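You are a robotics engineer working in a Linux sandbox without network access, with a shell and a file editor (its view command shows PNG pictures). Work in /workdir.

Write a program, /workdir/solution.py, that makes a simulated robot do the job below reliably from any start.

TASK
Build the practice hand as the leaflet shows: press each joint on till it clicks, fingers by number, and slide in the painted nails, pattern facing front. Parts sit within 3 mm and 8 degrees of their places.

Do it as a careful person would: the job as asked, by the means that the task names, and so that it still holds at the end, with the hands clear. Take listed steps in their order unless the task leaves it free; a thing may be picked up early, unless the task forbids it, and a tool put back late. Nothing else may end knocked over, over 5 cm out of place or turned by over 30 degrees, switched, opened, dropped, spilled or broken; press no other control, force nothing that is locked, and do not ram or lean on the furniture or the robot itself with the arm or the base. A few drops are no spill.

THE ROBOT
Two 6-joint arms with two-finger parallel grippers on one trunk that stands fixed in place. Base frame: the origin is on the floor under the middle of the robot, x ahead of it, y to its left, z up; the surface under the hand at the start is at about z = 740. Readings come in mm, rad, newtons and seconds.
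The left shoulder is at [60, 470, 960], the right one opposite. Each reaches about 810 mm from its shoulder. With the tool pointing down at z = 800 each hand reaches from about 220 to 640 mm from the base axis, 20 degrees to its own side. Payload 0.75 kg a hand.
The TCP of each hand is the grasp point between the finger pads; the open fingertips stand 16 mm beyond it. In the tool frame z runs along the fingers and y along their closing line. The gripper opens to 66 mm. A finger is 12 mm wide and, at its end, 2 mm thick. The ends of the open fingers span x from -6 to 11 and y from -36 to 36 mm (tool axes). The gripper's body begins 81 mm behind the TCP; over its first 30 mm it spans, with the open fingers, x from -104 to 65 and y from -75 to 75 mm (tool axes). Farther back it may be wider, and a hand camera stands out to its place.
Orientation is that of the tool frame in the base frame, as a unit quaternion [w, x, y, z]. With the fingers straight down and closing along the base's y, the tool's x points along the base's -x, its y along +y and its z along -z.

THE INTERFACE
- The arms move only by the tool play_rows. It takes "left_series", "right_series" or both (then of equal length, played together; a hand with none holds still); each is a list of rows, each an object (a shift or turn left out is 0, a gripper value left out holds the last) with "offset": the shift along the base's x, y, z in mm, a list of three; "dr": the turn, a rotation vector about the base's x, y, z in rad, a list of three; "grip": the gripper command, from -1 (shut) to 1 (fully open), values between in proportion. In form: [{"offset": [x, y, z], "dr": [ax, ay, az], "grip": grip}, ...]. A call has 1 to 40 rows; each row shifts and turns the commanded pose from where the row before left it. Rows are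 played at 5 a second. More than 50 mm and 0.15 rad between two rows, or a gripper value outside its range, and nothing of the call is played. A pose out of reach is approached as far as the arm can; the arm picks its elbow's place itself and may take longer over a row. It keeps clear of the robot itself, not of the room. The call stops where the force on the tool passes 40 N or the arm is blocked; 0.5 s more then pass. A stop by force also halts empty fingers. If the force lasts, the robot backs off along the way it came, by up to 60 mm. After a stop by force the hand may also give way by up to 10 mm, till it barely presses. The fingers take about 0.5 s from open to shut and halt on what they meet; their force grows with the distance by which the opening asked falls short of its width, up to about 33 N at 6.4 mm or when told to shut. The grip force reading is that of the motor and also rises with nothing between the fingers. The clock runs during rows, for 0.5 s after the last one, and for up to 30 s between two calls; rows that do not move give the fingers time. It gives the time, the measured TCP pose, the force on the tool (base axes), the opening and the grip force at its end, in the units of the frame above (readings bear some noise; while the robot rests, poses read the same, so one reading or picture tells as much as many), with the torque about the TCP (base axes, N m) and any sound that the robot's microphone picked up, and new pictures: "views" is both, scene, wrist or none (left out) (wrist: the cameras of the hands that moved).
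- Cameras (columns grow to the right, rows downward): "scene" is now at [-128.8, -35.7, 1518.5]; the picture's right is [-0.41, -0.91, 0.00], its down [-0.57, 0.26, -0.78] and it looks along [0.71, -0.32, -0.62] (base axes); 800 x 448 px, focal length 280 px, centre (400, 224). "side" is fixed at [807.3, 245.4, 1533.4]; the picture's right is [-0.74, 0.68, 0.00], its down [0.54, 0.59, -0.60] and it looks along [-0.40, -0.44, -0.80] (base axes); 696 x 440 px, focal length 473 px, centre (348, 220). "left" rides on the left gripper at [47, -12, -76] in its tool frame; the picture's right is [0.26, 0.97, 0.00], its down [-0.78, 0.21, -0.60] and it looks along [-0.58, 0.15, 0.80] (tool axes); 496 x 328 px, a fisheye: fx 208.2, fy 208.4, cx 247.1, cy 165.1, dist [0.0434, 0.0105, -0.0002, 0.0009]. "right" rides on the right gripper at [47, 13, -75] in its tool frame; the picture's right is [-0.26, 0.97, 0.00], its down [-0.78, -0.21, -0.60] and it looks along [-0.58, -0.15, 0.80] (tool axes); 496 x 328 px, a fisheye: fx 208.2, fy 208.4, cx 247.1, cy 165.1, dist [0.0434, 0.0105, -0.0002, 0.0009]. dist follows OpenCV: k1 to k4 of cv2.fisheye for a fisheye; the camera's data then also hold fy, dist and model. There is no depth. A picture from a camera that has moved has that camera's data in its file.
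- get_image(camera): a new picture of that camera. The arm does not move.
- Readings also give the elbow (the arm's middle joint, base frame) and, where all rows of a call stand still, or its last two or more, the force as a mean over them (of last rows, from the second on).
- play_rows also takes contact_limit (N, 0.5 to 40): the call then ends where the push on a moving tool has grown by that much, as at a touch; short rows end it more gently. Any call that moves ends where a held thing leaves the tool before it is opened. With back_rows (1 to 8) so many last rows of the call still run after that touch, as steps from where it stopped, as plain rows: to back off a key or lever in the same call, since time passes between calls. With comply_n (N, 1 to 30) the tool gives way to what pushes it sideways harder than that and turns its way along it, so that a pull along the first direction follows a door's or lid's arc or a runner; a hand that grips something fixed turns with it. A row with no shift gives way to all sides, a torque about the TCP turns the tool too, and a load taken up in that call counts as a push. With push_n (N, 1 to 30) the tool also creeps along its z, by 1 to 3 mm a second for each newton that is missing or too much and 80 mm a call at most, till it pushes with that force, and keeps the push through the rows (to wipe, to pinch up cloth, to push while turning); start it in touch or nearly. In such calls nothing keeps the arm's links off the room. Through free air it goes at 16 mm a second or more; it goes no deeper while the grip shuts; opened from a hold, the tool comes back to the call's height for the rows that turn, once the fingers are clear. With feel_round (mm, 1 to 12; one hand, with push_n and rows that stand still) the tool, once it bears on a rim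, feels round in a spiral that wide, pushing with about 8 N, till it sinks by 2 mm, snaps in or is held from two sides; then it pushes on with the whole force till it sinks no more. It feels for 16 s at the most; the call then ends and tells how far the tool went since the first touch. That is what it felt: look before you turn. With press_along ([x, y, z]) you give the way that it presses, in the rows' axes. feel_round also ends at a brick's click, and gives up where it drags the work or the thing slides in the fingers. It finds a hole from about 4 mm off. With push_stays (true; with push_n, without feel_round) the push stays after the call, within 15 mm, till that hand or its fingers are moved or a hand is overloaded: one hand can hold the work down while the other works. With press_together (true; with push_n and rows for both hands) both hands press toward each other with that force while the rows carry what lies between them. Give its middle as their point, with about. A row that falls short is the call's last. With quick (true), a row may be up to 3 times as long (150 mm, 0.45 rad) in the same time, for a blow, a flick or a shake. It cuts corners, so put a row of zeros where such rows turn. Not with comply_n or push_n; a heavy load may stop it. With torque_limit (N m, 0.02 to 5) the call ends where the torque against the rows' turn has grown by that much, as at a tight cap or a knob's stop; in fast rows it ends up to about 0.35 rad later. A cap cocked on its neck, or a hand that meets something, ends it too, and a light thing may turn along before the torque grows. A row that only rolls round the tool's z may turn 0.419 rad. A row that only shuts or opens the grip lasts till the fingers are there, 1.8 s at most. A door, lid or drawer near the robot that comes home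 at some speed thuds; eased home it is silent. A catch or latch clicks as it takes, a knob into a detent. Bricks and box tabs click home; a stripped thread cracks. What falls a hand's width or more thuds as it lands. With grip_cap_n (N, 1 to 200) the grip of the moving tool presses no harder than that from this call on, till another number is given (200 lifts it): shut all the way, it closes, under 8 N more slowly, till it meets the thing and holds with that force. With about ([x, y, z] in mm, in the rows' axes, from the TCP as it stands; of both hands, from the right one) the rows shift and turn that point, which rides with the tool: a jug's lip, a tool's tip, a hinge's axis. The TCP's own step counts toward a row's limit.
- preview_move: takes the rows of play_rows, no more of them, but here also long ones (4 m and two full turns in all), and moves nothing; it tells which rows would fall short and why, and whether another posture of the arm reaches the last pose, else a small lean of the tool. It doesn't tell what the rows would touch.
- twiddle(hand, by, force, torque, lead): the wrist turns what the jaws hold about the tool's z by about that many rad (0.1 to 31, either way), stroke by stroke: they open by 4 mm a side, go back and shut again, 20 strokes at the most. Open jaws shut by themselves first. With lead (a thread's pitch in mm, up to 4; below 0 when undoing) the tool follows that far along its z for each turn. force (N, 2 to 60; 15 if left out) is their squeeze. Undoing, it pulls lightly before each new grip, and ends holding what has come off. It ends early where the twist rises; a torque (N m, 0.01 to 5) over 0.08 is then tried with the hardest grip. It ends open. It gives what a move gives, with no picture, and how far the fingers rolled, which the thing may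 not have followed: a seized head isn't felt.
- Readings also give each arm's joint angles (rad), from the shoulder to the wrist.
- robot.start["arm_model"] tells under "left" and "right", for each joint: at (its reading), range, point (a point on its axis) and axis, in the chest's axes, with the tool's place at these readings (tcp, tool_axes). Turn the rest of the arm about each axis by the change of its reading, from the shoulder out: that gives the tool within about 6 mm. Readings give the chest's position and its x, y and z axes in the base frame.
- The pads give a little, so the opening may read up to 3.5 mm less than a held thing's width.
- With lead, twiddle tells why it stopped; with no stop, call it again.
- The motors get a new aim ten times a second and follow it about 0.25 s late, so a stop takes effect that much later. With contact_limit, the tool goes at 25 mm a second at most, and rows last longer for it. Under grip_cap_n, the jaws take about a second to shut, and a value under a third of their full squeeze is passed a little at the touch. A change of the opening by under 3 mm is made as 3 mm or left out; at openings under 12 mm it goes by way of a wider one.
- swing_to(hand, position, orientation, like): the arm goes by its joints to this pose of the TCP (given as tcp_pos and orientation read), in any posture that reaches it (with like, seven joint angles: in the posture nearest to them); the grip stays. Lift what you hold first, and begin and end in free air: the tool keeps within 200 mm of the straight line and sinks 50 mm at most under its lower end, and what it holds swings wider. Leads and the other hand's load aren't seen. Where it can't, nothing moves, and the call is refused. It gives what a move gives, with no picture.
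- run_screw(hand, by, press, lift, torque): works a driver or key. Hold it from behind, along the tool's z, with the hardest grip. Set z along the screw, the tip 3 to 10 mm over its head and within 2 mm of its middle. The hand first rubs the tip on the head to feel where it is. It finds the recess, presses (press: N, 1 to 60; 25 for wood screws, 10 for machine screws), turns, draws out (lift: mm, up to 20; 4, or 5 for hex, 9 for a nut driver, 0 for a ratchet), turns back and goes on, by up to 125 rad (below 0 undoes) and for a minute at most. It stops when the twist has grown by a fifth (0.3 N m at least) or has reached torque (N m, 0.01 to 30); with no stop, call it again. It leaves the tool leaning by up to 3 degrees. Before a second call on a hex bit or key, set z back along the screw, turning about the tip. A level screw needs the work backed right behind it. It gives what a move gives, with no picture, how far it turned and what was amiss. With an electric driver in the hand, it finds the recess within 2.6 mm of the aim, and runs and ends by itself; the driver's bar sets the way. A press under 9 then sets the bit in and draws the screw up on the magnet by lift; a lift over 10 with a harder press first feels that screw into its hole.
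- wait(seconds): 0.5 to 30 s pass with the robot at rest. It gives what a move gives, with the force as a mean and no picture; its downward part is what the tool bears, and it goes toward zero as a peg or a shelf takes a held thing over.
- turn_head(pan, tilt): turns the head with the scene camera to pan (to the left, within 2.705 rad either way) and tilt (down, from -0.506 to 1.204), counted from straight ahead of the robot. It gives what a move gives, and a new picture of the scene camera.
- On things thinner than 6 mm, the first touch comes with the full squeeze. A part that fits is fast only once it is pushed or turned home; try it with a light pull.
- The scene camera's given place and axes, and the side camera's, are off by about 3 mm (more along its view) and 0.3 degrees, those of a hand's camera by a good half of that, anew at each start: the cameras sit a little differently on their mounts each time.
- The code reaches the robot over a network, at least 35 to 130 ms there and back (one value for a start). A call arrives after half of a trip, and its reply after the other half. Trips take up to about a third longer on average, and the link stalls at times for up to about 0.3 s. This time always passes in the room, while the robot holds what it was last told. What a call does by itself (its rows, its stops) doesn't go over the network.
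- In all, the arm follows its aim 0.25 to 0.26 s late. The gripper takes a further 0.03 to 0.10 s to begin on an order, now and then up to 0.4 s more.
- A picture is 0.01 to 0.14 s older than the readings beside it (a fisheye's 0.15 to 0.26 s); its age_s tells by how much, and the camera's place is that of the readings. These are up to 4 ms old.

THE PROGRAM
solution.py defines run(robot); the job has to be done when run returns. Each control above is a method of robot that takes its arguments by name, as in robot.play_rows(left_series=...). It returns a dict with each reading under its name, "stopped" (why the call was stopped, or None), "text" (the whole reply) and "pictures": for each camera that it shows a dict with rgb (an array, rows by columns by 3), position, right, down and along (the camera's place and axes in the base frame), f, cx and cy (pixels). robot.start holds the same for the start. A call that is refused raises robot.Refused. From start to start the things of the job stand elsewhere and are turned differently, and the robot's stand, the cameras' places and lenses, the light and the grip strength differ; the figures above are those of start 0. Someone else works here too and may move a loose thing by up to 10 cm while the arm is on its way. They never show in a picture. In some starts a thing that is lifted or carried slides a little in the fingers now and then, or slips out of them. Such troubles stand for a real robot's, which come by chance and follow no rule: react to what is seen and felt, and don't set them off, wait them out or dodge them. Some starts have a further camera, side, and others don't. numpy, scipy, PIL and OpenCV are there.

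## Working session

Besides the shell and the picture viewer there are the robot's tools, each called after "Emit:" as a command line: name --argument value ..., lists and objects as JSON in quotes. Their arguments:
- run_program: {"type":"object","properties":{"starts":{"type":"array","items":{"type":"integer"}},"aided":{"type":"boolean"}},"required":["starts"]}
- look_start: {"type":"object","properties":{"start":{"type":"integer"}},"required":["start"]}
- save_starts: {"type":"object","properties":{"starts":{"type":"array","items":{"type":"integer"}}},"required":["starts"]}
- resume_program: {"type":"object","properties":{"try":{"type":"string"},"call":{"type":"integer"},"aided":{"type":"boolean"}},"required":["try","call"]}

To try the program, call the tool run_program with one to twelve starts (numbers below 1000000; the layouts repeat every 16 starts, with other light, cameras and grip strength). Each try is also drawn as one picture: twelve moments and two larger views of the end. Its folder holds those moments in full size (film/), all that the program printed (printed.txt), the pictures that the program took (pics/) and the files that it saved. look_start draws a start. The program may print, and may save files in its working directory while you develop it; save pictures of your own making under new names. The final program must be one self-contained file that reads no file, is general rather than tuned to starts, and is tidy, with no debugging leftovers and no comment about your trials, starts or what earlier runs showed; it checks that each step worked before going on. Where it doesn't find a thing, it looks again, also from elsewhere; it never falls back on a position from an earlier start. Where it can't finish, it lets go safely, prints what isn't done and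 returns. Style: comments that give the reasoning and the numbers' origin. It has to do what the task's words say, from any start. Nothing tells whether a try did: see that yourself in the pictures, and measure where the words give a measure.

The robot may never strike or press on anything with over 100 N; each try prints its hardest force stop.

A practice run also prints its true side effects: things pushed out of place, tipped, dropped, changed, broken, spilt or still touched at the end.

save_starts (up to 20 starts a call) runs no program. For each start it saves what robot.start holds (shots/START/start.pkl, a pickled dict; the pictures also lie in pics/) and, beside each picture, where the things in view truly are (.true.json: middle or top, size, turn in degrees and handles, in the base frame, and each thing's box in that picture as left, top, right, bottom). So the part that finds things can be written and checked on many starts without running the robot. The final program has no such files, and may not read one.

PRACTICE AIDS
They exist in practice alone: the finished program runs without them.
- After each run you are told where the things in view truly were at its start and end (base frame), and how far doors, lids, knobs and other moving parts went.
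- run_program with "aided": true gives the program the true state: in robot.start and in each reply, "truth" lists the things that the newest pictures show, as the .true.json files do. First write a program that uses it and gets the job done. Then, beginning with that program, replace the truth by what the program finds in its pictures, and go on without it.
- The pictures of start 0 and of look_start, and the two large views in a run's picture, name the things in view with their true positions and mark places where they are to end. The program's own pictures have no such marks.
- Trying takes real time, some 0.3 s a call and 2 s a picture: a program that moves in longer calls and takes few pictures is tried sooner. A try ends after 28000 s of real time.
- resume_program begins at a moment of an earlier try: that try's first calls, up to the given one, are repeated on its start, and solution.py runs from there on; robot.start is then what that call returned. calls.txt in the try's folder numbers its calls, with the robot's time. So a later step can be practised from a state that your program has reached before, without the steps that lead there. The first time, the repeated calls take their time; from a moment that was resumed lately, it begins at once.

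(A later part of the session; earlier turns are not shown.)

```bash
cd /workdir; cat src/j_hands.py
```

```text
# ---------------------------------------------------------------- taking, putting down and pressing on

LOOKING_HEIGHT = 35.
PUSHES = (6, 12, 18, 24, 29, 33, 37, 41, 48)    # N; the robot itself stops where its reading passes 40 N


class Joint:
    """A part's place in the hand: its seat on an earlier part, and how high over it it starts to slide on."""

    def __init__(self, kind, number, onto, seat, entry):
        self.kind, self.number, self.onto, self.seat, self.entry = kind, number, onto, seat, entry
        self.name = kind + (' %d' % number if number else '')
        self.snaps = kind not in ('cuff', 'nail')
        self.part = None    # once it is on

    def base(self):
        return self.onto.part if isinstance(self.onto, Joint) else self.onto

    def world(self):
        return (self.base() or self.onto).world() @ self.seat

    def takes(self, part):
        return part.kind == self.kind and part.number in (0, self.number)


class Hands(Scout):
    """What the hands do with one part."""

    def holder(self, part):
        return next((arm for arm in self.arms if part.parent is arm.tool), None)

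    def look_for(self, part, arm):
        """Makes sure that nothing near the hand has been moved; fits the part, if one is given, to the picture."""
        view, count = self.look(arm), len(self.parts)
        self.check_loose(self.sight(view, arm.casts))
        if part in self.parts and not self.locate_resting([view], part):
            self.lose(part)
        if len(self.parts) < count:
            raise Trouble('the %s is not where it was' % self.missing[-1].name)

    def pick(self, part, plan):
        for _ in range(3):
            cost, arm, grasp = plan.first_grasp()
            if not np.isfinite(cost):
                raise Trouble('no grasp reaches the %s' % part.name)
            planned = part.world() @ grasp['pose'][0]
            note(part.name, part.middle(), arm.hand, cost, describe(planned), grasp['pose'][0][:3, 3], 'makeshift' * int(grasp['makeshift'][0] > 0))    # DEV
            part.shunned.append(grasp['pose'][0])    # should it fail, the next try is another
            self.travel(arm, planned, LOOKING_HEIGHT)
            if arm.at((0, 0, 0))[Z] > planned[Z, 3] + LOOKING_HEIGHT + 25:
                self.look_for(None, arm)
                arm.glide(shift(z=LOOKING_HEIGHT + 10) @ planned, opening=grasp['opening'][0])
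            self.look_for(part, arm)
            goal = part.world() @ grasp['pose'][0]
            before, now = (holding_cost(arm, pose[None] @ inv(grasp['pose']), grasp, plan.relief)[0, 0] for pose in (planned, goal))
            if now < before + 2.5 and norm(step_between(planned, goal)[3:]) < 0.5:
                break
            note('replan', before, now, step_between(planned, goal))    # DEV
            part.shunned.pop()
        else:
            raise Trouble('the %s looks different from every side' % part.name)
        if now < 1:
            arm.glide(shift(z=14) @ goal, opening=grasp['opening'][0])
            arm.lower((0, 0, 0), goal[:3, 3], 1.5, (0.45, 0.6, 1))
        else:    # little room: the jaws come down in small steps
            arm.glide(shift(z=LOOKING_HEIGHT - 5) @ goal, opening=grasp['opening'][0])
            self.look_for(part, arm)
            goal = part.world() @ grasp['pose'][0]
            arm.lower((0, 0, 0), goal[:3, 3], 1.5)
        arm.grip(0)
        note('gripped', arm.width, step_between(goal, arm.tool.pose), arm.force)    # DEV
        if not grips(arm, part, grasp):
            arm.grip(grasp['opening'][0])
            if part.kind != 'nail':
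                self.lose(part)
            raise Trouble('the jaws missed the %s' % part.name)
        part.attach(arm.tool)
        part.grasp = grasp
        # The jaws bring the part to their middle.
        part.pose = shift(y=-apply(part.pose, grasp['pose'][0][:3, 3])[Y]) @ part.pose
        arm.glide(shift(z=22) @ arm.tool.pose)
        self.feel_load(part, arm, True)

    def feel_load(self, part, arm, doubt=False):
        """Looks how the part lies in the jaws; if it has turned or slid, that is its grasp from now on."""
        self.locate_load([self.look(arm)], part, doubt)
        off = untwist(part.pose @ part.grasp['pose'][0])
        note('in hand', off)    # DEV
        if norm(off[:3]) > 4 or norm(off[3:]) > rad(8):
            part.grasp['pose'] = inv(part.pose)
            part.grasp['pressing'] += norm(off[:3]) / 5 + 3 * norm(off[3:]) if norm(off[3:]) < 0.5 else np.inf

    def put_down(self, part, arm, place):
        self.travel(arm, place @ inv(part.pose), 20)
        self.locate_load([self.look(arm)], part)
        goal = place @ inv(part.pose)
        arm.glide(shift(z=12) @ goal)
        arm.lower((0, 0, 0), goal[:3, 3] - UP, 5, (0.6, 1))
        note('put', step_between(place, part.world()), arm.force, 'at', apply(place, (0, 0, part.trunk / 2)), describe(goal), 'lying' * int(abs(place[2, 2]) < .7))    # DEV
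        self.release(part, arm, None)
        part.pose, part.shunned = place, []

    def release(self, part, arm, onto):
        part.attach(onto)
        arm.grip(arm.width + JAW_ROOM + 3)
        arm.glide(shift(z=25) @ arm.tool.pose)

    def look_at_joint(self, part, arm, joint, doubt=False):
        """Fits the held part and what it goes onto to the pictures of both hands."""
        watcher = self.other(arm)
        views = [self.look(watcher, 2), self.view(arm)]
        if not self.locate_load(views, part, doubt):
            raise Trouble('the %s is not in the jaws as it was' % part.name)
        free = {arm.tool: spread(1, 0.3), watcher.tool: spread(0.7, 0.25), self.stand: self.stand_may_slide(0.5),
                part: spread((1.5, 0.5, 1.5), (4, 5, 4), part.pose)}
        if joint.base() is not self.stand:
            free[joint.base()] = spread(0.2, 0.4)
        before = arm.tool.pose    # DEV
        fit = Fit(views, self.landmarks() + [part], free, (6, 4, 3, 2))
        arm.believe()
        self.seen(arm, views, fit, before)    # DEV

    def align(self, part, arm, joint):
        """Brings the held part to just over where it starts to slide on."""
        def over(height):
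            # A nail comes down a little in front of its bed, so as not to land on the tip's crown.
            return joint.world() @ shift(0, -1.5 * (part.kind == 'nail'), joint.entry + height)

        self.travel(arm, over(16) @ inv(part.pose))
        self.look(arm, 2)
        arm.glide(over(16) @ inv(part.pose))
        self.watch(arm, over(6)[:3, 3])
        for attempt in range(4):
            self.look_at_joint(part, arm, joint, not attempt)
            miss = step_between(part.world(), over(16))
            note('miss', miss)    # DEV
            if norm(miss[:3]) > 15 or norm(miss[3:]) > rad(25):
                raise Trouble('the %s lies askew in the jaws' % part.name)
            if norm(miss[:3]) < 5 and norm(miss[3:]) < rad(2 + attempt / 3) or attempt == 3:
                break
            arm.glide(over(16) @ inv(part.pose))
        for attempt in range(3):
            arm.lower(part.pose[:3, 3], over(5.5)[:3, 3])
            self.look_at_joint(part, arm, joint)
            miss = step_between(part.world(), over(5.5))
            note('check', miss)    # DEV
            if norm(miss[:2]) < 1.5 and norm(miss[3:]) < rad(4.5):
                return
            arm.glide(over(16) @ inv(part.pose))
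        raise Trouble('the %s does not line up' % part.name)

    def press(self, part, arm, joint):
        """Slides the held part onto its joint and presses it home; tells if it is on."""
        def place():
            return apply(inv(joint.world()), arm.at(part.pose[:3, 3]))

        def down_to(height):
            arm.nudge(apply(joint.world(), (0, 0, height)) - arm.at(part.pose[:3, 3]), part.pose[:3, 3])
            note('to', height, place(), arm.force)    # DEV

        def push(forces):
            """Pushes harder and harder till the part gives; tells if it did."""
            start = place()[Z]
            for force in forces:
                arm.bear(pads, force * way)
                note('bear', force, place(), arm.force, step_between(joint.world(), part.world())[3:] * 57.3)    # DEV
                gave = place()[Z] < start - 3 and not joint.snaps
                if arm.clicked or gave or norm(place()[:2]) > 10:
                    break
            arm.ease(pads)
            note('eased', place(), arm.force)    # DEV
            return gave

        self.align(part, arm, joint)
        # The push has to point into the stand's foot, or the stand tips over its rim.
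        pads = apply(part.pose, (0, 0, apply(inv(part.pose), (PAD_MIDDLE, 0, 8))[Z]))
        middle = self.stand.world()[:3, 3]
        outward = (arm.at(pads) - middle) * [1, 1, 0]
        way = unit(middle + outward * min(1, 40 / (norm(outward) + 1e-9)) - arm.at(pads)) if joint.snaps else -UP
        arm.clicked = False
        for height in (3.5, 1.5):
            down_to(joint.entry + height)
        if part.kind == 'nail':    # it is on its bed now, and slides down it into the pocket
            self.look_at_joint(part, arm, joint)
        try:
            arm.brace()
            down_to(joint.entry - 2)
            for _ in range(8):
                was = place()[Z]
                if was < 3:
                    break
                if was < joint.entry:
                    down_to(max(0, was - (4 if part.kind == 'nail' else 10)))
                if was - place()[Z] < 1.5 and (joint.snaps or not push((3,) if part.kind == 'nail' else (3, 6, 9))):
                    break
            push(PUSHES if joint.snaps else (3,))
        except Stopped:
            pass    # at its force limit the robot backs off by itself
        return arm.clicked if joint.snaps else place()[Z] < 4

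    def mount(self, part, arm, joint):
        if not self.press(part, arm, joint):
            self.look_at_joint(part, arm, joint)
            note('no click', untwist(inv(joint.world()) @ part.world()))    # DEV
            if apply(inv(joint.world()), part.world()[:3, 3])[Z] > 3:
                raise Trouble('the %s did not go home' % part.name)
        part.attach(joint.base())
        note('on', joint.name, untwist(inv(joint.seat) @ part.pose))    # DEV
        part.pose, part.fixed, joint.part = joint.seat, True, part
        self.release(part, arm, joint.base())
        self.look(self.other(arm), 3)
```

```bash
cd /workdir; cat src/k_job.py src/f_parts.py
```

```text
# ---------------------------------------------------------------- the job

# Places on the bare table between the robot and the board where a part may be put down, best first.
SPOTS = [(x, y) for y in (-60, -160, 40, -260, 140, -360) for x in (390, 345)]


class Job(Hands):
    def __init__(self, robot):
        super().__init__(robot)
        # The leaflet's steps in their order. Seats and entries are measured on the parts.
        cuff = Joint('cuff', 0, self.stand, shift(z=18), 42)
        palm = Joint('palm', 0, self.stand, shift(z=40), 20)
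        fingers = {n: Joint('finger', n, palm, shift(*PALM_SEAT[n]), PEG_HEIGHT) for n in COLOUR}
        # Tips and nails go on from the lowest to the highest, so that none is in the jaws' way.
        rising = sorted(COLOUR, key=lambda n: PALM_SEAT[n][Z] + FINGER_LENGTH[n])
        tips = {n: Joint('tip', n, fingers[n], shift(z=FINGER_LENGTH[n]), PEG_HEIGHT) for n in rising}
        nails = [Joint('nail', n, tips[n], shift(0, -4.1, 14), 10) for n in rising]
        self.joints = [cuff, palm, *fingers.values(), *tips.values(), *nails]

    def plan(self, part, joint, due=True):
        relief = self.relief([part])
        if part.kind == 'nail':    # only the rack holds a nail up
            slots = [self.board.pose @ shift(*slot) for slot in RACK_SLOTS]
            rests = np.reshape([slot @ turn(Z, half) for slot in slots for half in (0, np.pi) if all(
                norm(other.middle() - slot[:3, 3]) > 25 for other in self.parts if other is not part)], (-1, 4, 4))
        else:
            spots = shift(*np.transpose(SPOTS), TABLE)
            spots = spots[relief.gaps(spots, UP[None], [40])[0] > 0][:6]
            rests = np.reshape([spot @ turn(Z, yaw) @ rest for spot in spots for yaw in rad(AROUND)
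                                for rest in part.rests()[:3 if part.round else 1]], (-1, 4, 4))
            rests = rests[relief.gaps(rests, part.cloud(8), [15])[0] > -2]
        return Plan(self.arms, part, joint.world(), rests, relief, due)

    def joint_for(self, part):
        return [joint for joint in self.joints if joint.takes(part) and not joint.part][-1]

    def carry(self, part, joint, due=True):
        """Takes a part to its joint, by way of the table if it needs another grasp; unless it is due, only so far."""
        for _ in range(5):
            plan = self.plan(part, joint, due)
            if not self.holder(part):
                self.pick(part, plan)
            arm = self.holder(part)
            place = plan.destination(arm, part.grasp)
            if place is None:
                raise Trouble('there is no place for the %s' % part.name)
            if place is plan.seat:
                return self.mount(part, arm, joint)
            self.put_down(part, arm, place)
            if not due:
                return

    def free(self, part):
        """Moves aside the neighbour that keeps the jaws from a part, if there is one."""
        cost = tightness(self.arms, part, self.relief([part]))
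        for other in sorted(self.loose(), key=lambda other: norm(other.middle() - part.middle())):
            if cost > 4 and other is not part and other.kind != 'nail' and norm(other.middle() - part.middle()) < 130:
                eased = tightness(self.arms, part, self.relief([part, other]))
                if eased + tightness(self.arms, other, self.relief([other])) < cost - 2:
                    note('blocker', other.name, cost, eased)    # DEV
                    return self.carry(other, self.joint_for(other), False)

    def fetch_early(self):
        """Puts in front the parts that the hand would have grown over by the time they are due."""
        for part in self.loose():
            if part.round and norm((part.middle() - self.stand.world()[:3, 3])[:2]) < 170 and not part.fetched:
                earlier = self.joints[:self.joints.index(self.joint_for(part))]
                built = [Frame(joint.world(), None, shapes_of(joint.kind, joint.number)) for joint in earlier]
                gone = [other for other in self.loose() if any(joint.takes(other) for joint in earlier)]
                later = tightness(self.arms, part, self.relief([part] + gone, further=built))
                if later > 2.5 and tightness(self.arms, part, self.relief([part] + gone)) < later - 1:
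                    note('early', part.name, later)    # DEV
                    self.free(part)
                    self.carry(part, self.joint_for(part), False)
                    part.fetched = True

    def advance(self, joint):
        """One try at putting on the next part."""
        held = [part for part in self.parts if self.holder(part)]
        for part in held:
            self.carry(part, *((joint,) if joint.takes(part) else (self.joint_for(part), False)))
        if held:
            return
        if any(part.last_seen is not None for part in self.missing) or not any(map(joint.takes, self.loose())):
            self.search()
        if joint.kind in ('cuff', 'finger'):
            self.fetch_early()
        parts = [part for part in self.loose() if joint.takes(part)]
        if not parts:
            raise Trouble('the %s was not found' % joint.name)
        part = min(parts, key=lambda part: tightness(self.arms, part, self.relief([part]))) if parts[1:] else parts[0]
        self.free(part)
        self.carry(part, joint)

    def recover(self):
        """After trouble: whatever has left the jaws is missing, and the arms find out anew where they are."""
        for arm in self.arms:
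            part = self.held(arm)
            arm.grip(0) if part else arm.play(STILL)
            if part and not grips(arm, part, part.grasp):
                self.lose(part)

    def build(self):
        for joint in self.joints:
            for _ in range(8):
                if joint.part:
                    break
                self.checkpoint(joint)    # DEV
                try:
                    self.advance(joint)
                except Trouble as trouble:
                    print('%s: %s' % (joint.name, trouble))
                    note('TROUBLE', str(trouble))    # DEV
                    self.recover()
            if not joint.part:
                raise Trouble('the %s could not be put on' % joint.name)

    def finish(self):
        for arm in self.arms:
            self.park(arm)
        undone = [joint.name for joint in self.joints if not joint.part]
        print('Not done: ' + ', '.join(undone) if undone else 'The hand is built.')


def run(robot):
    job = Job(robot)
    try:
        job.survey()
        job.build()
    except Trouble as trouble:
        print('Giving up:', trouble)
    job.finish()


# ---------------------------------------------------------------- parts and their grasps

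PAD_MIDDLE = 3.5    # of the pointed pads, along the tool's x
JAW_ROOM = 9.       # the jaws open by so much more than a part's width
# pose: of the tool in the part's axes; pressing: the cost of pressing the part on so;
# makeshift: above 0, the cost of a grasp in which a lying part may turn, good only for moving it.
GRASP = np.dtype([('pose', float, (4, 4)), ('width', float), ('opening', float), ('pressing', float), ('makeshift', float)])
TILTS = (0, 15, 30, 37, 45, 52, 60, 75, 90, 105, 120, 135)
AROUND = np.arange(0, 360, 15)


def grasp_family(width, azimuths, tilts, heights, depths, x=0., pressing=0.):
    """Grasps across a part's axis; depth is how far along the jaws the axis lies.

    Pressing wants the camera on the low side, where it sees the joint, and a deep, low, steep grip.
    """
    azimuth, tilt, roll, height, depth = grid(azimuths, tilts, (0, 180), heights, depths)
    grasps = np.zeros(len(tilt), GRASP)
    grasps['pose'] = shift(x, 0, height) @ leaning(azimuth, tilt, roll) @ shift(-PAD_MIDDLE, 0, -depth)
    cost = pressing + ((tilt - 25) / 40) ** 2 + roll * tilt / 3000 + (depth - min(depths)) / 8 + (height - min(heights)) / 40
    grasps['pressing'] = np.where(tilt <= 80, cost, np.inf)
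    grasps['width'], grasps['opening'] = width, min(width + JAW_ROOM, OPEN)
    return grasps


def makeshift_grasps(part):
    """Grasps from above with the very ends of the jaws, to get a lying finger or tip out of a tight place."""
    across = grid((0, -15, 15, -30, 30, -45, 45), np.linspace(7, part.trunk - 7, 4), (0,))
    by_ends = grid((-70, 70, 90), (part.length / 2,), (-4, 0, 4))
    askew, along, aside = np.hstack([across, by_ends])
    k, flip, pitch, lean, room = grid(np.arange(len(askew)), (0, 180), np.arange(-60, 61, 10), (0, -12, 12), (JAW_ROOM, 5))
    askew, along, aside = rad(askew[k]), along[k], aside[k]
    pose = part.world()
    heading = np.arctan2(pose[Y, Z], pose[X, Z])
    tools = (shift(*(pose[:3, 3] + np.outer(along, pose[:3, Z])).T) @ turn(Z, heading + askew + rad(flip))
             @ turn(X, rad(lean)) @ shift(x=aside) @ leaning(0, pitch) @ shift(-PAD_MIDDLE, 0, -13))
    sine, cosine = np.abs(np.sin(askew)), np.cos(askew) + 1e-3
    grasps = np.zeros(len(k), GRASP)
    grasps['pose'], grasps['pressing'] = inv(pose) @ tools, np.inf
    grasps['width'] = np.round(np.minimum((18 + 10 * sine) / cosine, part.length * sine + 18 * cosine))
    grasps['opening'] = grasps['width'] + room
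    grasps['makeshift'] = (0.1 + sine + np.abs(aside) / 8 + (JAW_ROOM - room) / 4 + np.abs(lean) / 40
                           + np.abs(along - part.trunk / 2) / 40 + (pitch / 100) ** 2)
    return grasps[grasps['opening'] <= OPEN]


def shapes_of(kind, number):
    if kind in ('finger', 'nail'):
        return {'finger': finger_shapes, 'nail': nail_shapes}[kind](number)
    return {'cuff': cuff_shapes, 'palm': palm_shapes, 'tip': tip_shapes}[kind]()


@functools.lru_cache(None)
def grasps_of(kind, length):
    if kind == 'cuff':
        families = [grasp_family(41.3, (0, 180), TILTS, (13,), (8,)),
                    grasp_family(57.1, (90, 270), TILTS, (13,), (8,), pressing=0.7)]
    elif kind == 'palm':
        families = [grasp_family(27.5, (0, 180), TILTS[:7], (68,), (4,), x, pressing=abs(x) / 10) for x in (-25, 0, 25)]
    elif kind == 'nail':
        families = [grasp_family(2, (0, 180), TILTS[:8] + (68,), (32,), (10,)),
                    grasp_family(11, (90, 270), TILTS[:9] + (68,), (32,), (10,), pressing=1.5)]
    else:
        families = [grasp_family(18.3, AROUND, TILTS, (14, 20) if length < 40 else (14, 22, length - 18), (5, 11))]
    grasps = np.concatenate(families)
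    if kind == 'palm':    # the only part that is large enough to reach the hand or its camera
        hand = np.vstack([hand_points(OPEN)[1], (47, 0, -70)])
        solids = Frame(None, None, palm_shapes()).solids
        room = [min(solid.distance(apply(pose, hand)).min() for solid in solids) for pose in grasps['pose']]
        grasps = grasps[np.array(room) > 10]
    return grasps


class Part(Frame):
    """A part of the kit, wherever it is."""

    def __init__(self, kind, number=0):
        super().__init__(np.eye(4), None, shapes_of(kind, number))
        self.kind, self.number = kind, number
        self.name = kind + (' %d' % number if number else '')
        self.paint = {'cuff': 'green', 'nail': COLOUR.get(number)}.get(kind, 'skin')
        self.round = kind in ('finger', 'tip')
        self.length = max(solid.points[:, Z].max() for solid in self.solids)
        self.trunk = self.length - PEG_HEIGHT * (kind in ('finger', 'palm'))
        self.grasps = grasps_of(kind, self.length)
        self.grasp = None     # the one it is held by
        self.shunned = []     # poses of the tool, in its axes, that have failed
        self.fixed = False    # on its seat for good
        self.fetched = False
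        self.last_seen = None

    def middle(self):
        return apply(self.world(), (0, 0, self.trunk / 2))

    def lying(self):
        return abs(self.world()[Z, Z]) < 0.7

    def rests(self):
        """How it can rest on a level top at the origin: standing, face down and face up."""
        lying = turn(X, np.pi / 2) @ shift(z=-self.trunk / 2)
        height = max(solid.points[:, Y].max() for solid in self.solids)
        return [np.eye(4), shift(z=height) @ lying, shift(z=height) @ turn(Y, np.pi) @ lying]

    def lookalikes(self):
        """Turns about its middle after which it looks much the same."""
        middle = shift(z=self.trunk / 2)
        turns = [turn(Z, np.pi)]
        if self.round:
            turns += [turn(X, np.pi), turn(Y, np.pi)] + list(turn(Z, rad([-135, -90, -45, 45, 90, 135])))
        return [middle @ some @ inv(middle) for some in turns]


def grips(arm, part, grasp):
    """Whether the shut jaws are as far apart as they would be with the part between them."""
    if grasp['makeshift'][0]:
        return arm.width > 12
    return max(0.3, grasp['width'][0] - 4) < arm.width < grasp['width'][0] + 4


# ---------------------------------------------------------------- choosing grasps

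REGRASP = 2.5    # the cost of putting a part down and taking it anew


def holding_cost(arm, places, grasps, relief, coarse=False):
    """For each pose of a part and each grasp, the cost of taking or leaving it there: by joints and room."""
    upward = np.einsum('pi,gij->pgj', places[:, Z, :3], grasps['pose'][:, :3, :3])    # in the tool's axes
    unfit = (np.abs(places[:, Z, Z, None]) > 0.7) & (grasps['makeshift'] > 0)
    # Slanting jaws would tip a standing part, and past 17 degrees the lower one can't get under a lying one.
    place, grasp = np.nonzero((np.abs(upward[..., Y]) < 0.3) & (upward[..., Z] < -0.15) & ~unfit)
    costs = np.full(upward.shape[:2], np.inf)
    if len(place):
        tools = places[place] @ grasps['pose'][grasp]
        left = spare(arm.joints_for(tools))
        if not coarse:
            left = np.minimum(left, spare(arm.joints_for(shift(z=45) @ tools)) + 0.05)
        for opening in np.unique(grasps['opening']):
            these = (left > 0) & (grasps['opening'][grasp] == opening)
            costs[place[these], grasp[these]] = (1.5 * np.clip(1 - left[these] / 0.25, 0, 1) ** 2
                                                 + relief.cost(tools[these], opening, coarse))
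    return costs + 8 * upward[..., Y] ** 2


def pressing_cost(arm, seat, grasps, relief):
    """The same for pressing a part on; near a straight wrist the force readings go wild."""
    costs = grasps['pressing'].copy()
    some = np.isfinite(costs)
    if some.any():
        costs[some] += (holding_cost(arm, seat[None], grasps[some], relief)[0]
                        + 4 * np.clip(0.6 - arm.joints_for(seat @ grasps['pose'][some])[:, 4], 0, 1))
    return costs


def taking_cost(arms, part, grasps, relief):
    """For each arm and grasp, the cost of taking a part where it is."""
    costs = np.array([holding_cost(arm, part.world()[None], grasps, relief)[0] for arm in arms]) + grasps['makeshift']
    for pose in part.shunned:
        off = untwist(inv(pose) @ grasps['pose'])
        costs += 1.5 * ((norm(off[:, :3], axis=1) < 20) & (norm(off[:, 3:], axis=1) < 0.35))
    return costs


def tightness(arms, part, relief):
    """The cost of the easiest way to get hold of a part."""
    cost = taking_cost(arms, part, part.grasps, relief).min()
    if cost > 1 and part.round and part.lying():
        cost = min(cost, taking_cost(arms, part, makeshift_grasps(part), relief).min())
    return cost


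class Plan:
    """The cheapest way to bring a part to its seat, by way of the given resting poses if need be.

    Unless it is due, the part is only brought as far as the first of these.
    """

    def __init__(self, arms, part, seat, rests, relief, due=True):
        self.arms, self.part, self.seat, self.rests, self.relief, self.due = arms, part, seat, rests, relief, due
        self.pressing = np.array([pressing_cost(arm, seat, part.grasps, relief) for arm in arms])

    def by_rests(self):
        """The cost from each resting pose on, and from each grasp by way of one; with up to three regrasps."""
        resting = np.array([holding_cost(arm, self.rests, self.part.grasps, self.relief, True) for arm in self.arms])
        onward = np.inf
        for _ in range(3):
            values = REGRASP + (resting + np.minimum(self.pressing, onward)[:, None]).min((0, 2))
            onward = (resting + values[:, None]).min(1, initial=np.inf)
        return values, onward

    def first_grasp(self):
        """Cost, arm and grasp for taking the part where it is."""
        grasps = self.part.grasps
        taking = taking_cost(self.arms, self.part, grasps, self.relief)
        total = taking + (self.pressing if self.due else np.inf)
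        if total.min() > REGRASP + 0.5:
            total = np.minimum(total, taking + self.by_rests[1])
        if total.min() > 2 * REGRASP + 1 and self.part.round and self.part.lying():
            makeshift = makeshift_grasps(self.part)
            taking = taking_cost(self.arms, self.part, makeshift, self.relief)
            grasps, total = np.r_[grasps, makeshift], np.c_[total, taking + 2 * REGRASP + 1]
        arm, grasp = np.unravel_index(total.argmin(), total.shape)
        return total.min(), self.arms[arm], grasps[grasp:grasp + 1].copy()

    def destination(self, arm, grasp):
        """Where to bring the part as it lies in the jaws: the seat, a resting pose or nowhere."""
        direct = pressing_cost(arm, self.seat, grasp, self.relief)[0] if self.due else np.inf
        if direct <= REGRASP + self.pressing.min() + 1 < np.inf:
            return self.seat
        rests, values = self.rests, np.minimum(self.by_rests[0], 50)
        total = holding_cost(arm, shift(z=2) @ rests, grasp, self.relief)[:, 0] + values
        if self.part.round and not np.isfinite(total).any():    # as a last resort it is laid down rolled to one side
            lying, rolls = np.abs(rests[:, Z, Z]) < 0.7, turn(Z, rad(np.arange(15, 180, 15)))
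            rests, values = (rests[lying, None] @ rolls).reshape(-1, 4, 4), np.repeat(values[lying], len(rolls))
            total = holding_cost(arm, shift(z=2) @ rests, grasp, self.relief)[:, 0] + values + 5 - 2 * np.abs(rests[:, Z, Y])
        least = total.min(initial=np.inf)
        if np.isfinite(min(direct, least)):
            return self.seat if direct <= least else rests[total.argmin()]
```

```bash
cd /workdir; cat src/c_vision.py src/h_bench.py
```

```text
# ---------------------------------------------------------------- fitting shapes to pictures

def edge_probes():
    """For each pair of paints, the mix of R, G and B that rises from the second to the first.

    Hue is used where it differs, as shadows leave it alone. Where neither hue nor
    brightness differs much, the edge's sign is open and it counts for little.
    """
    colours = np.array(list(PAINT.values()), float)
    bright = colours.mean(1)
    hue = colours / bright[:, None]
    by_hue = hue[:, None] - hue[None]
    by_light = np.log(bright[:, None] / bright[None])
    coloured = norm(by_hue, axis=2) > 0.25
    vague = ~coloured & (np.abs(by_light) <= 0.3)
    return np.where(coloured[..., None], unit(by_hue), np.where(vague, 1, np.sign(by_light))[..., None] / 3), vague


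PROBE, VAGUE = edge_probes()
GAMMA = 1.4    # undoes enough of the tone curve that bright things measure no wider than they are


def camera_pose(picture):
    u, _, v = np.linalg.svd(np.c_[picture['right'], picture['down'], picture['along']])
    pose = shift(*picture['position'])
    pose[:3, :3] = u @ v
    return pose


class View:
    """A picture, the frame of its camera and the bodies that are expected in it."""

    def __init__(self, picture, frame, bodies):
        self.image = picture['rgb'].astype(np.float32)
        self.frame, self.bodies = frame, list(bodies)
        self.focal = np.array([picture['f'], picture.get('fy', picture['f'])])
        self.centre = np.array([picture['cx'], picture['cy']])
        self.fisheye = picture.get('dist')

    def bend(self, angle):
        return np.polyval(np.r_[self.fisheye[::-1], 1], angle ** 2)

    def project(self, points):
        """Pixels of points that are given in the camera's axes."""
        if self.fisheye is None:
            return self.centre + self.focal * points[:, :2] / np.maximum(points[:, 2:], 1)
        aside = np.hypot(points[:, X], points[:, Y]) + 1e-9
        angle = np.arctan2(aside, points[:, Z])
        return self.centre + self.focal * points[:, :2] * (angle * self.bend(angle) / aside)[:, None]

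    def pixels(self, points):
        return self.project(apply(inv(self.frame.world()), points))

    def rays(self, pixels):
        flat = (pixels - self.centre) / self.focal
        if self.fisheye is None:
            return unit(np.c_[flat, np.ones(len(flat))])
        angle = radius = norm(flat, axis=1) + 1e-9
        for _ in range(6):
            angle = radius / self.bend(angle)
        return np.c_[flat * (np.sin(angle) / radius)[:, None], np.cos(angle)]

    def inside(self, pixels, margin=4):
        within = ((pixels > margin) & (pixels < np.array(self.image.shape[1::-1]) - 1 - margin)).all(1)
        # The fisheye's picture is black outside a circle of 235 px.
        return within if self.fisheye is None else within & (norm(pixels - self.centre, axis=1) < 235 - margin)

    def cast(self, rays, bodies=None):
        """Depth, paint and body number of what each ray meets first."""
        camera = self.frame.world()
        depth, paint, owner = np.full(len(rays), 1e4), np.full(len(rays), INK['room']), np.full(len(rays), -1)
        for number, body in enumerate(self.bodies if bodies is None else bodies):
            local = inv(body.world()) @ camera
            turned = rays @ local[:3, :3].T
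            for solid in body.solids:
                reach = solid.hit(local[:3, 3], turned)
                nearer = reach < depth
                depth[nearer], paint[nearer], owner[nearer] = reach[nearer], solid.paint, number
        return depth, paint, owner

    def outline(self, bodies, gap=3.):
        """Points some px apart on the visible edges of bodies, with normals and the paints on both sides."""
        found = []
        for number, body in enumerate(bodies):
            seen = inv(self.frame.world()) @ body.world()
            eye = inv(seen)[:3, 3]
            for shape in body.shapes:
                edges = shape.outline(eye)
                if not len(edges):
                    continue
                start, end = shape.points[edges[:, 0]], shape.points[edges[:, 1]]
                length = self.focal[0] * np.arccos(np.clip((unit(start - eye) * unit(end - eye)).sum(1), -1, 1))
                length = np.minimum(length, np.sqrt(60 * length))    # long straight edges need few points
                run = np.r_[0, np.cumsum(length)]
                pitch = np.clip(run[-1] / 16, 1, gap)
                at = np.arange(pitch / 2, run[-1], pitch)
                edge = np.searchsorted(run, at) - 1
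                local = start[edge] + (end - start)[edge] * ((at - run[edge]) / length[edge])[:, None]
                paints = (shape.inner, shape.outer) if isinstance(shape, Mark) else (-1, -1)
                found.append((local, apply(seen, local), unit((end - start)[edge]) @ seen[:3, :3].T,
                              np.tile([number, self.bodies.index(body), *paints], (len(at), 1))))
        if not found:
            return None
        local, point, tangent, tag = map(np.concatenate, zip(*found))
        keep = self.inside(self.project(point)) & (point[:, Z] > 10) & (norm(point, axis=1) > 30)
        local, point, tangent, tag = local[keep], point[keep], tangent[keep], tag[keep]
        pixel, distance = self.project(point), norm(point, axis=1)
        normal = unit(self.project(point + 0.01 * tangent) - pixel)[:, ::-1] * [1, -1]
        rays = np.vstack([unit(point), self.rays(pixel + 1.2 * normal), self.rays(pixel - 1.2 * normal)])
        depth, paint, owner = (a.reshape(3, -1) for a in self.cast(rays))
        mark = tag[:, 2] >= 0
        inner, outer = np.where(mark, tag[:, 2], paint[1]), np.where(mark, tag[:, 3], paint[2])
        keep = depth[0] > distance - np.where(mark, 1.5, 0.3)
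        # Leave out what grazes something in front, and edges between equal paints.
        in_front = (owner[1:] != tag[:, 1]) & (depth[1:] < distance - 6)
        keep &= ~(in_front & (paint[1:] != INK['table']) & (paint[1:] != INK['board'])).any(0)
        keep &= (inner != outer) | (np.abs(depth[1] - depth[2]) > 12) & (inner == INK['skin'])
        if not keep.any():
            return None
        own = owner[1:] == tag[:, 1]
        outward = np.where(own[0] == own[1], np.sign(depth[1] - depth[2]), own[1] * 2 - 1) * ~mark
        found = {'local': local, 'pixel': pixel, 'normal': normal, 'body': tag[:, 0], 'outward': outward,
                 'doubt': np.hypot(1, 0.4 * self.focal[0] / distance),    # the shapes are true to about 0.2 mm
                 'probe': PROBE[inner, outer], 'vague': VAGUE[inner, outer]}
        return {name: values[keep] for name, values in found.items()}

    def find_edges(self, outline, reach):
        """Offset along each normal (px) of the best edge within reach, and how much it counts."""
        offsets = np.arange(-reach - 1.5, reach + 1.6, 0.5)
        normal = outline['normal'][:, None]
        across = outline['pixel'][:, None] + normal * offsets[:, None]
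        colour = sum(cv2.remap(self.image, (across + k * normal[..., ::-1] * [1, -1]).astype(np.float32), None,
                               cv2.INTER_CUBIC, borderMode=cv2.BORDER_REPLICATE) for k in (-1, 0, 1)) / 3
        level = np.maximum(colour.mean((1, 2)), 1)[:, None]
        colour = np.maximum(colour, 1) ** GAMMA
        signal = (colour * outline['probe'][:, None]).sum(2) / colour.mean((1, 2))[:, None]
        slope = (signal[:, 4:] + signal[:, 3:-1] - signal[:, 1:-3] - signal[:, :-4]) / (2 * GAMMA) * level / (level + 25)
        slope = np.where(outline['vague'][:, None], np.abs(slope), slope)
        middle, offsets = slope[:, 1:-1], offsets[3:-3]
        peak = (middle >= slope[:, :-2]) & (middle > slope[:, 2:])
        score = peak * np.minimum(middle, 0.15 + 0.2 * middle) * np.exp(-0.5 * (offsets / reach) ** 2)
        best = score.argmax(1)
        before, top, after = (slope[np.arange(len(best)), best + k] for k in range(3))
        weight = np.clip((top - 0.025) / 0.06, 0, 1) * (score.max(1) > 0) * np.where(outline['vague'], 0.3, 1)
        offset = offsets[best] + 0.25 * (before - after) / np.minimum(before - 2 * top + after, -1e-9)
        return np.where(weight > 0, offset, 0), weight

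    def best_shift(self, outline, reach):
        """The shift of the whole outline (px) that lays it on the most edges."""
        stride = 2 if reach > 12 else 1
        image = cv2.GaussianBlur(self.image, (0, 0), 0.6 + 0.6 * stride)
        level = cv2.blur(image.mean(2), (7, 7))[..., None] + 25
        slopes = np.dstack([cv2.Sobel(image, cv2.CV_32F, *d) / level for d in ((1, 0), (0, 1))]) * (1 + stride) / 6
        slopes = np.pad(slopes, ((reach, reach), (reach, reach), (0, 0)))
        steps = np.arange(-reach, reach + 1, stride)
        votes = np.zeros((len(steps), len(steps)))
        sure = ~outline['vague']
        for (u, v), normal, probe in zip(np.round(outline['pixel'][sure]).astype(int), outline['normal'][sure],
                                         outline['probe'][sure]):
            window = slopes[v:v + 2 * reach + 1:stride, u:u + 2 * reach + 1:stride]
            votes += np.clip(window @ np.outer(normal, probe).ravel(), -0.05, 0.12)
        votes -= 0.1 * max(votes.max(), 1e-6) * (steps ** 2 + steps[:, None] ** 2) / reach ** 2
        row, column = np.unravel_index(votes.argmax(), votes.shape)
        return steps[[column, row]]

    def equations(self, outline, bodies, goal, frames):
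        """How each outline point moves with each frame's pose and each body's swelling; how far its goal is (px)."""
        camera = self.frame.world()
        placed = np.array([body.world() for body in bodies])[outline['body']]
        world = np.einsum('nij,nj->ni', placed[:, :3, :3], outline['local']) + placed[:, :3, 3]
        point = apply(inv(camera), world)
        pixel, normal = self.project(point), outline['normal']
        slope = np.stack([((self.project(point + 0.01 * e) - pixel) * normal).sum(1) / 0.01 for e in np.eye(3)], 1)
        slope = slope @ camera[:3, :3].T
        columns = []
        for frame in frames:
            sign = np.array([(frame in body.chain()) - (frame in self.frame.chain()) for body in bodies])
            pose = frame.world()
            columns.append(np.c_[slope @ pose[:3, :3], np.cross(world - pose[:3, 3], slope) @ pose[:3, :3]]
                           * sign[outline['body'], None])
        columns.append(np.eye(len(bodies))[outline['body']] * outline['outward'][:, None])
        return np.hstack(columns), ((goal - pixel) * normal).sum(1)


def spread(mm, degrees, axes=np.eye(4)):
    """Inverse covariance of a pose that is known to so many mm and degrees (one number or one for each axis).

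    With axes, the pose itself, the numbers count in its parent's axes instead of its own.
    """
    turned = np.kron(np.eye(2), axes[:3, :3])
    return turned.T @ np.diag(1 / np.r_[np.broadcast_to(mm, 3), rad(np.broadcast_to(degrees, 3))] ** 2) @ turned


def sliding(mm, degrees):
    """What is known of a thing that may have slid and turned so far on a level top."""
    return spread((mm, mm, 0.02), (0.02, 0.02, degrees))


class Fit:
    """Moves frames till the outlines of bodies lie on the edges in the views.

    free gives each frame that may move the inverse covariance of its present pose. Blur makes
    a body look some 0.3 px wider or narrower; that is fitted too, or it would pass for distance.
    """

    def __init__(self, views, bodies, free, reaches=(5, 3, 2), search=0):
        self.frames, self.bodies = list(free), list(bodies)
        before = [frame.pose.copy() for frame in self.frames]
        prior = block_diag(*free.values(), np.eye(len(bodies)) / 0.3 ** 2)
        self.swelling = np.zeros(len(bodies))
        for stage, reach in enumerate(reaches):
            matches = []
            for view in views:
                outline = view.outline(self.bodies)
                if outline:
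                    if search and not stage:
                        outline['pixel'] += view.best_shift(outline, search)
                    offset, weight = view.find_edges(outline, reach)
                    matches.append((view, outline, outline['pixel'] + outline['normal'] * offset[:, None], weight))
            for k in range(5):
                self.normal = prior.copy()
                pull = -prior @ np.concatenate([untwist(inv(b) @ f.pose) for b, f in zip(before, self.frames)]
                                               + [self.swelling])
                scale = max(0.45, 0.3 * reach * 0.7 ** k)    # px; wider misses count less and less
                self.hits, self.tried = np.zeros((2, len(self.bodies)))
                for view, outline, goal, weight in matches:
                    slopes, miss = view.equations(outline, self.bodies, goal, self.frames)
                    miss -= self.swelling[outline['body']] * outline['outward']
                    doubt = scale * outline['doubt']
                    trust = weight / (2 * doubt) ** 2 / (1 + (miss / doubt) ** 2 * bool(k or stage))
                    self.normal += (slopes.T * trust) @ slopes
                    pull += slopes.T @ (trust * miss)
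                    sure = ~outline['vague']
                    np.add.at(self.tried, outline['body'], sure)
                    np.add.at(self.hits, outline['body'], sure & (weight > 0) & (np.abs(miss) < 0.8 * outline['doubt']))
                change = np.linalg.solve(self.normal, pull)
                self.swelling += change[6 * len(free):]
                for frame, six in zip(self.frames, change[:6 * len(free)].reshape(-1, 6)):
                    frame.pose = frame.pose @ twist(six)

    def share(self, body=None):
        """The part of a body's outline (or of all) that lies on edges."""
        pick = slice(None) if body is None else self.bodies.index(body)
        return np.sum(self.hits[pick]) / max(np.sum(self.tried[pick]), 1)

    def merit(self):
        """For comparing guesses: the outline that is found less that which isn't."""
        return 2 * self.hits.sum() - self.tried.sum()

    def information(self, frame):
        i = 6 * self.frames.index(frame)
        return np.linalg.inv(np.linalg.inv(self.normal)[i:i + 6, i:i + 6])


# ---------------------------------------------------------------- what is on the bench

def note(*things):    # DEV
    print(' ', *[t if isinstance(t, str) else np.round(np.array(t) * ([1, 1, 1, 57.3, 57.3, 57.3] if np.size(t) == 6 else 1), 1) for t in things])    # DEV


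def describe(M):    # DEV
    z = M[:3, 2]    # DEV
    return 'az%d t%d%s%s' % (np.degrees(np.arctan2(z[1], z[0])), np.degrees(np.arccos(np.clip(-z[2], -1, 1))) + .5, 'H' if M[2, 0] > 0.05 else '', 's' if abs(M[2, 1]) > .1 else '')    # DEV


FOUND = 0.55    # a thing is where it is thought to be if this share of its outline lies on edges


class Bench:
    """The arms, the kit and what else stands near it, as far as they have been seen."""

    def __init__(self, robot):
        self.robot = robot
        self.arms = [Arm(robot, hand) for hand in SIDE]
        self.board = Frame(np.eye(4), None, board_shapes())
        self.stand = Frame(np.eye(4), self.board, stand_shapes())
        self.parts = []
        self.missing = [Part('cuff'), Part('palm')] + [part for n in COLOUR for part in (
            Part('finger', n), Part('tip'), Part('nail', n))]
        self.clutter = TABLE + 110    # till it has been seen, the table is taken to be as high as the palm
        self.board_found = False
        self.lay_floor()

    def lay_floor(self):
        """The heights of everything but the kit."""
        places = Relief.places()
        floor = np.maximum(ground(self.board, places), np.ravel(self.clutter))
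        floor[places[:, X] < 175] = 893          # the robot's own platform
        floor[np.abs(places[:, Y]) > 590] = 1500    # the hands stay within the robot's width
        if self.board_found:
            # The leaflet leans back somewhere behind the board; there is room there only about the parts that were found.
            aside, behind, _ = apply(inv(self.board.pose), np.c_[places, floor]).T
            foot = 150.
            for x, y, _ in (apply(inv(self.board.pose), part.middle()) for part in self.parts):
                foot = np.maximum(foot, y + 24 - 0.15 * np.abs(aside - x))
            floor = np.maximum(floor, TABLE + 2.5 * (behind - foot))
        self.floor = floor.reshape(Relief.SIZE)

    def held(self, arm):
        return next((part for part in self.parts if part.parent is arm.tool), None)

    def loose(self):
        return [part for part in self.parts if part.parent is None]

    def assembly(self):
        """The stand and what is fast on it; cuff and nails have too much play to tell its pose."""
        return [self.stand] + [part for part in self.parts if part.fixed and part.kind not in ('cuff', 'nail')]

    def landmarks(self):
        return [self.board] + self.assembly()

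    def other(self, arm):
        return self.arms[arm is self.arms[0]]

    def lose(self, part):
        part.attach(None)
        part.fixed, part.last_seen = False, part.middle()
        self.parts.remove(part)
        self.missing.append(part)

    def relief(self, without=(), arm=None, further=()):
        """All there is but for some parts; with one of the arms and further bodies if these are given."""
        bodies = [body for body in [self.board, self.stand] + self.parts if body not in without and self.board_found]
        return Relief(self.floor, [apply(body.world(), body.cloud(1.2)) for body in bodies + list(further)]
                      + ([arm_cloud(arm)] if arm else []))

    def view(self, arm):
        return View(arm.picture(), arm.camera, [self.board, self.stand] + self.parts + arm.jaws + self.other(arm).jaws)

    def sight(self, view, casts):
        return Sight(view, [self.board, self.stand], [jaw for arm in self.arms for jaw in arm.jaws], casts)

    def stand_may_slide(self, mm):
        """The stand is round, so pictures tell little of its turn till the palm is on."""
        return sliding(mm, mm if self.assembly()[1:] else mm / 15)

    def fit_tool(self, arm, view, stand_within):
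        known = len(arm.sightings)
        if known:
            free = {arm.tool: spread(6, 2) if known < 6 else spread(1.5, 0.5), self.stand: self.stand_may_slide(stand_within)}
            return Fit([view], self.landmarks(), free, *(((8, 5, 3, 2), 16) if known < 6 else ((6, 4, 3, 2), 0)))
        # Before its first picture the wrist may be some 4 degrees off, more than one fit can find.
        fits = []
        for roll, spin in ((0, 0), (1, 0), (-1, 0), (0, 1), (0, -1), (1, -1), (-1, 1)):
            arm.tool.pose = arm.pose_at(arm.q + [0, 0, 0, 0.07 * roll, 0, 0.07 * spin])
            fits.append((Fit([view], self.landmarks(), {arm.tool: spread(12, 4)}, (10, 6, 4, 2), 30), arm.tool.pose))
            if fits[-1][0].share() > 0.8:
                break
        fit, arm.tool.pose = max(fits, key=lambda pair: pair[0].hits.sum())
        return fit

    def follow_stand(self, view):
        """Looks for a stand that has slid farther than a fit reaches; tells if it was found."""
        before, found = self.stand.pose, []
        for x, y in sorted(zip(*grid(*[np.arange(-100, 101, 25)] * 2)), key=lambda offset: norm(offset)):
            self.stand.pose = before @ shift(x, y)
            fit = Fit([view], self.assembly(), {self.stand: sliding(15, 10)}, (8, 5, 3, 2), 20)
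            if fit.share() > FOUND and fit.hits.sum() > 40:
                found.append((fit.merit(), self.stand.pose))
                if fit.share() > 0.7:
                    break
        self.stand.pose = max(found, key=lambda pair: pair[0])[1] if found else before
        return bool(found)

    def look(self, arm, stand_within=0.5):
        """Takes a picture and fits the tool's pose to it, and that of the stand, which may have slid."""
        view, tool, stand = self.view(arm), arm.tool.pose, self.stand.pose
        fit = self.fit_tool(arm, view, stand_within)
        if len(arm.sightings) >= 6 and fit.hits[1:].sum() < 0.4 * fit.tried[1:].sum() - 15:
            arm.tool.pose, self.stand.pose = tool, stand
            note('stand?', fit.hits, fit.tried)    # DEV
            fit = self.fit_tool(arm, view, 3 if self.follow_stand(view) else stand_within)
        self.seen(arm, view, fit, tool)    # DEV
        if fit.share() > 0.5:
            arm.learn(fit.information(arm.tool))
        else:
            arm.tool.pose = tool
        return view

    def locate(self, views, part, prior, search=0, guesses=()):
        """Fits a part to views, also from other guesses of its pose; it stays as it was unless it is found."""
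        before, fits = part.pose, []
        for pose in [before, *guesses]:
            part.pose = pose
            fit = Fit(views, [part], {part: prior(pose)}, (6, 4, 3, 2), search)
            # Another guess has to be clearly better.
            fits.append((fit.merit() + (0 if fits else 8 + 0.15 * fit.tried.sum()), fit, part.pose))
            hidden = fits[0][1].tried.sum() < 25    # too little of it is in view to doubt it
            if hidden:
                break
        _, fit, pose = max(fits, key=lambda entry: entry[0])
        found = fit.share() >= FOUND
        part.pose = pose    # DEV
        self.located(views, part, fits, fit, before)    # DEV
        part.pose = pose if found else before
        return found or hidden

    def locate_resting(self, views, part):
        guesses = [part.pose @ some for some in part.lookalikes()] if part.round else ()
        return self.locate(views, part, lambda pose: leeway(pose, 2, 5), 12, guesses)

    def locate_load(self, views, part, doubt=False):
        """Fits how the part lies in the jaws; it may have slid along them or swung between them."""
        guesses = [part.pose @ some for some in part.lookalikes()] if doubt and part.round else ()
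        if self.locate(views, part, lambda pose: spread((1.5, 0.5, 1.5), (4, 5, 4), pose), 0, guesses):
            return True
        pads = shift(PAD_MIDDLE, 0, 8)
        guesses = [pads @ turn(Y, swing) @ inv(pads) @ part.pose for swing in rad([-45, -30, -15, 15, 30, 45])]
        return self.locate(views, part, lambda pose: spread((5, 0.5, 5), (4, 10, 4), pose), 24, guesses)

    def check_loose(self, sight):
        """Gives up the loose parts whose colour is missing where they should be in plain view."""
        for part in self.loose():
            if part.kind != 'nail':
                points = apply(part.world(), part.solids[0].cloud(8) * 0.6 + 0.4 * part.solids[0].middle)
                hues, _, weight = sight.sample(points)
                owner = sight.cast(unit(apply(inv(sight.frame.world()), points)), self.parts)[2]
                plain = (weight > 0.6) & (owner == self.parts.index(part))
                if plain.mean() > 0.6 and shows(hues[plain], part.paint).mean() < 0.15:
                    note('gone', part.name, part.middle())    # DEV
                    self.lose(part)

    def seen(self, *a): pass    # DEV
    def located(self, *a): pass    # DEV
    def checkpoint(self, *a): pass    # DEV
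```

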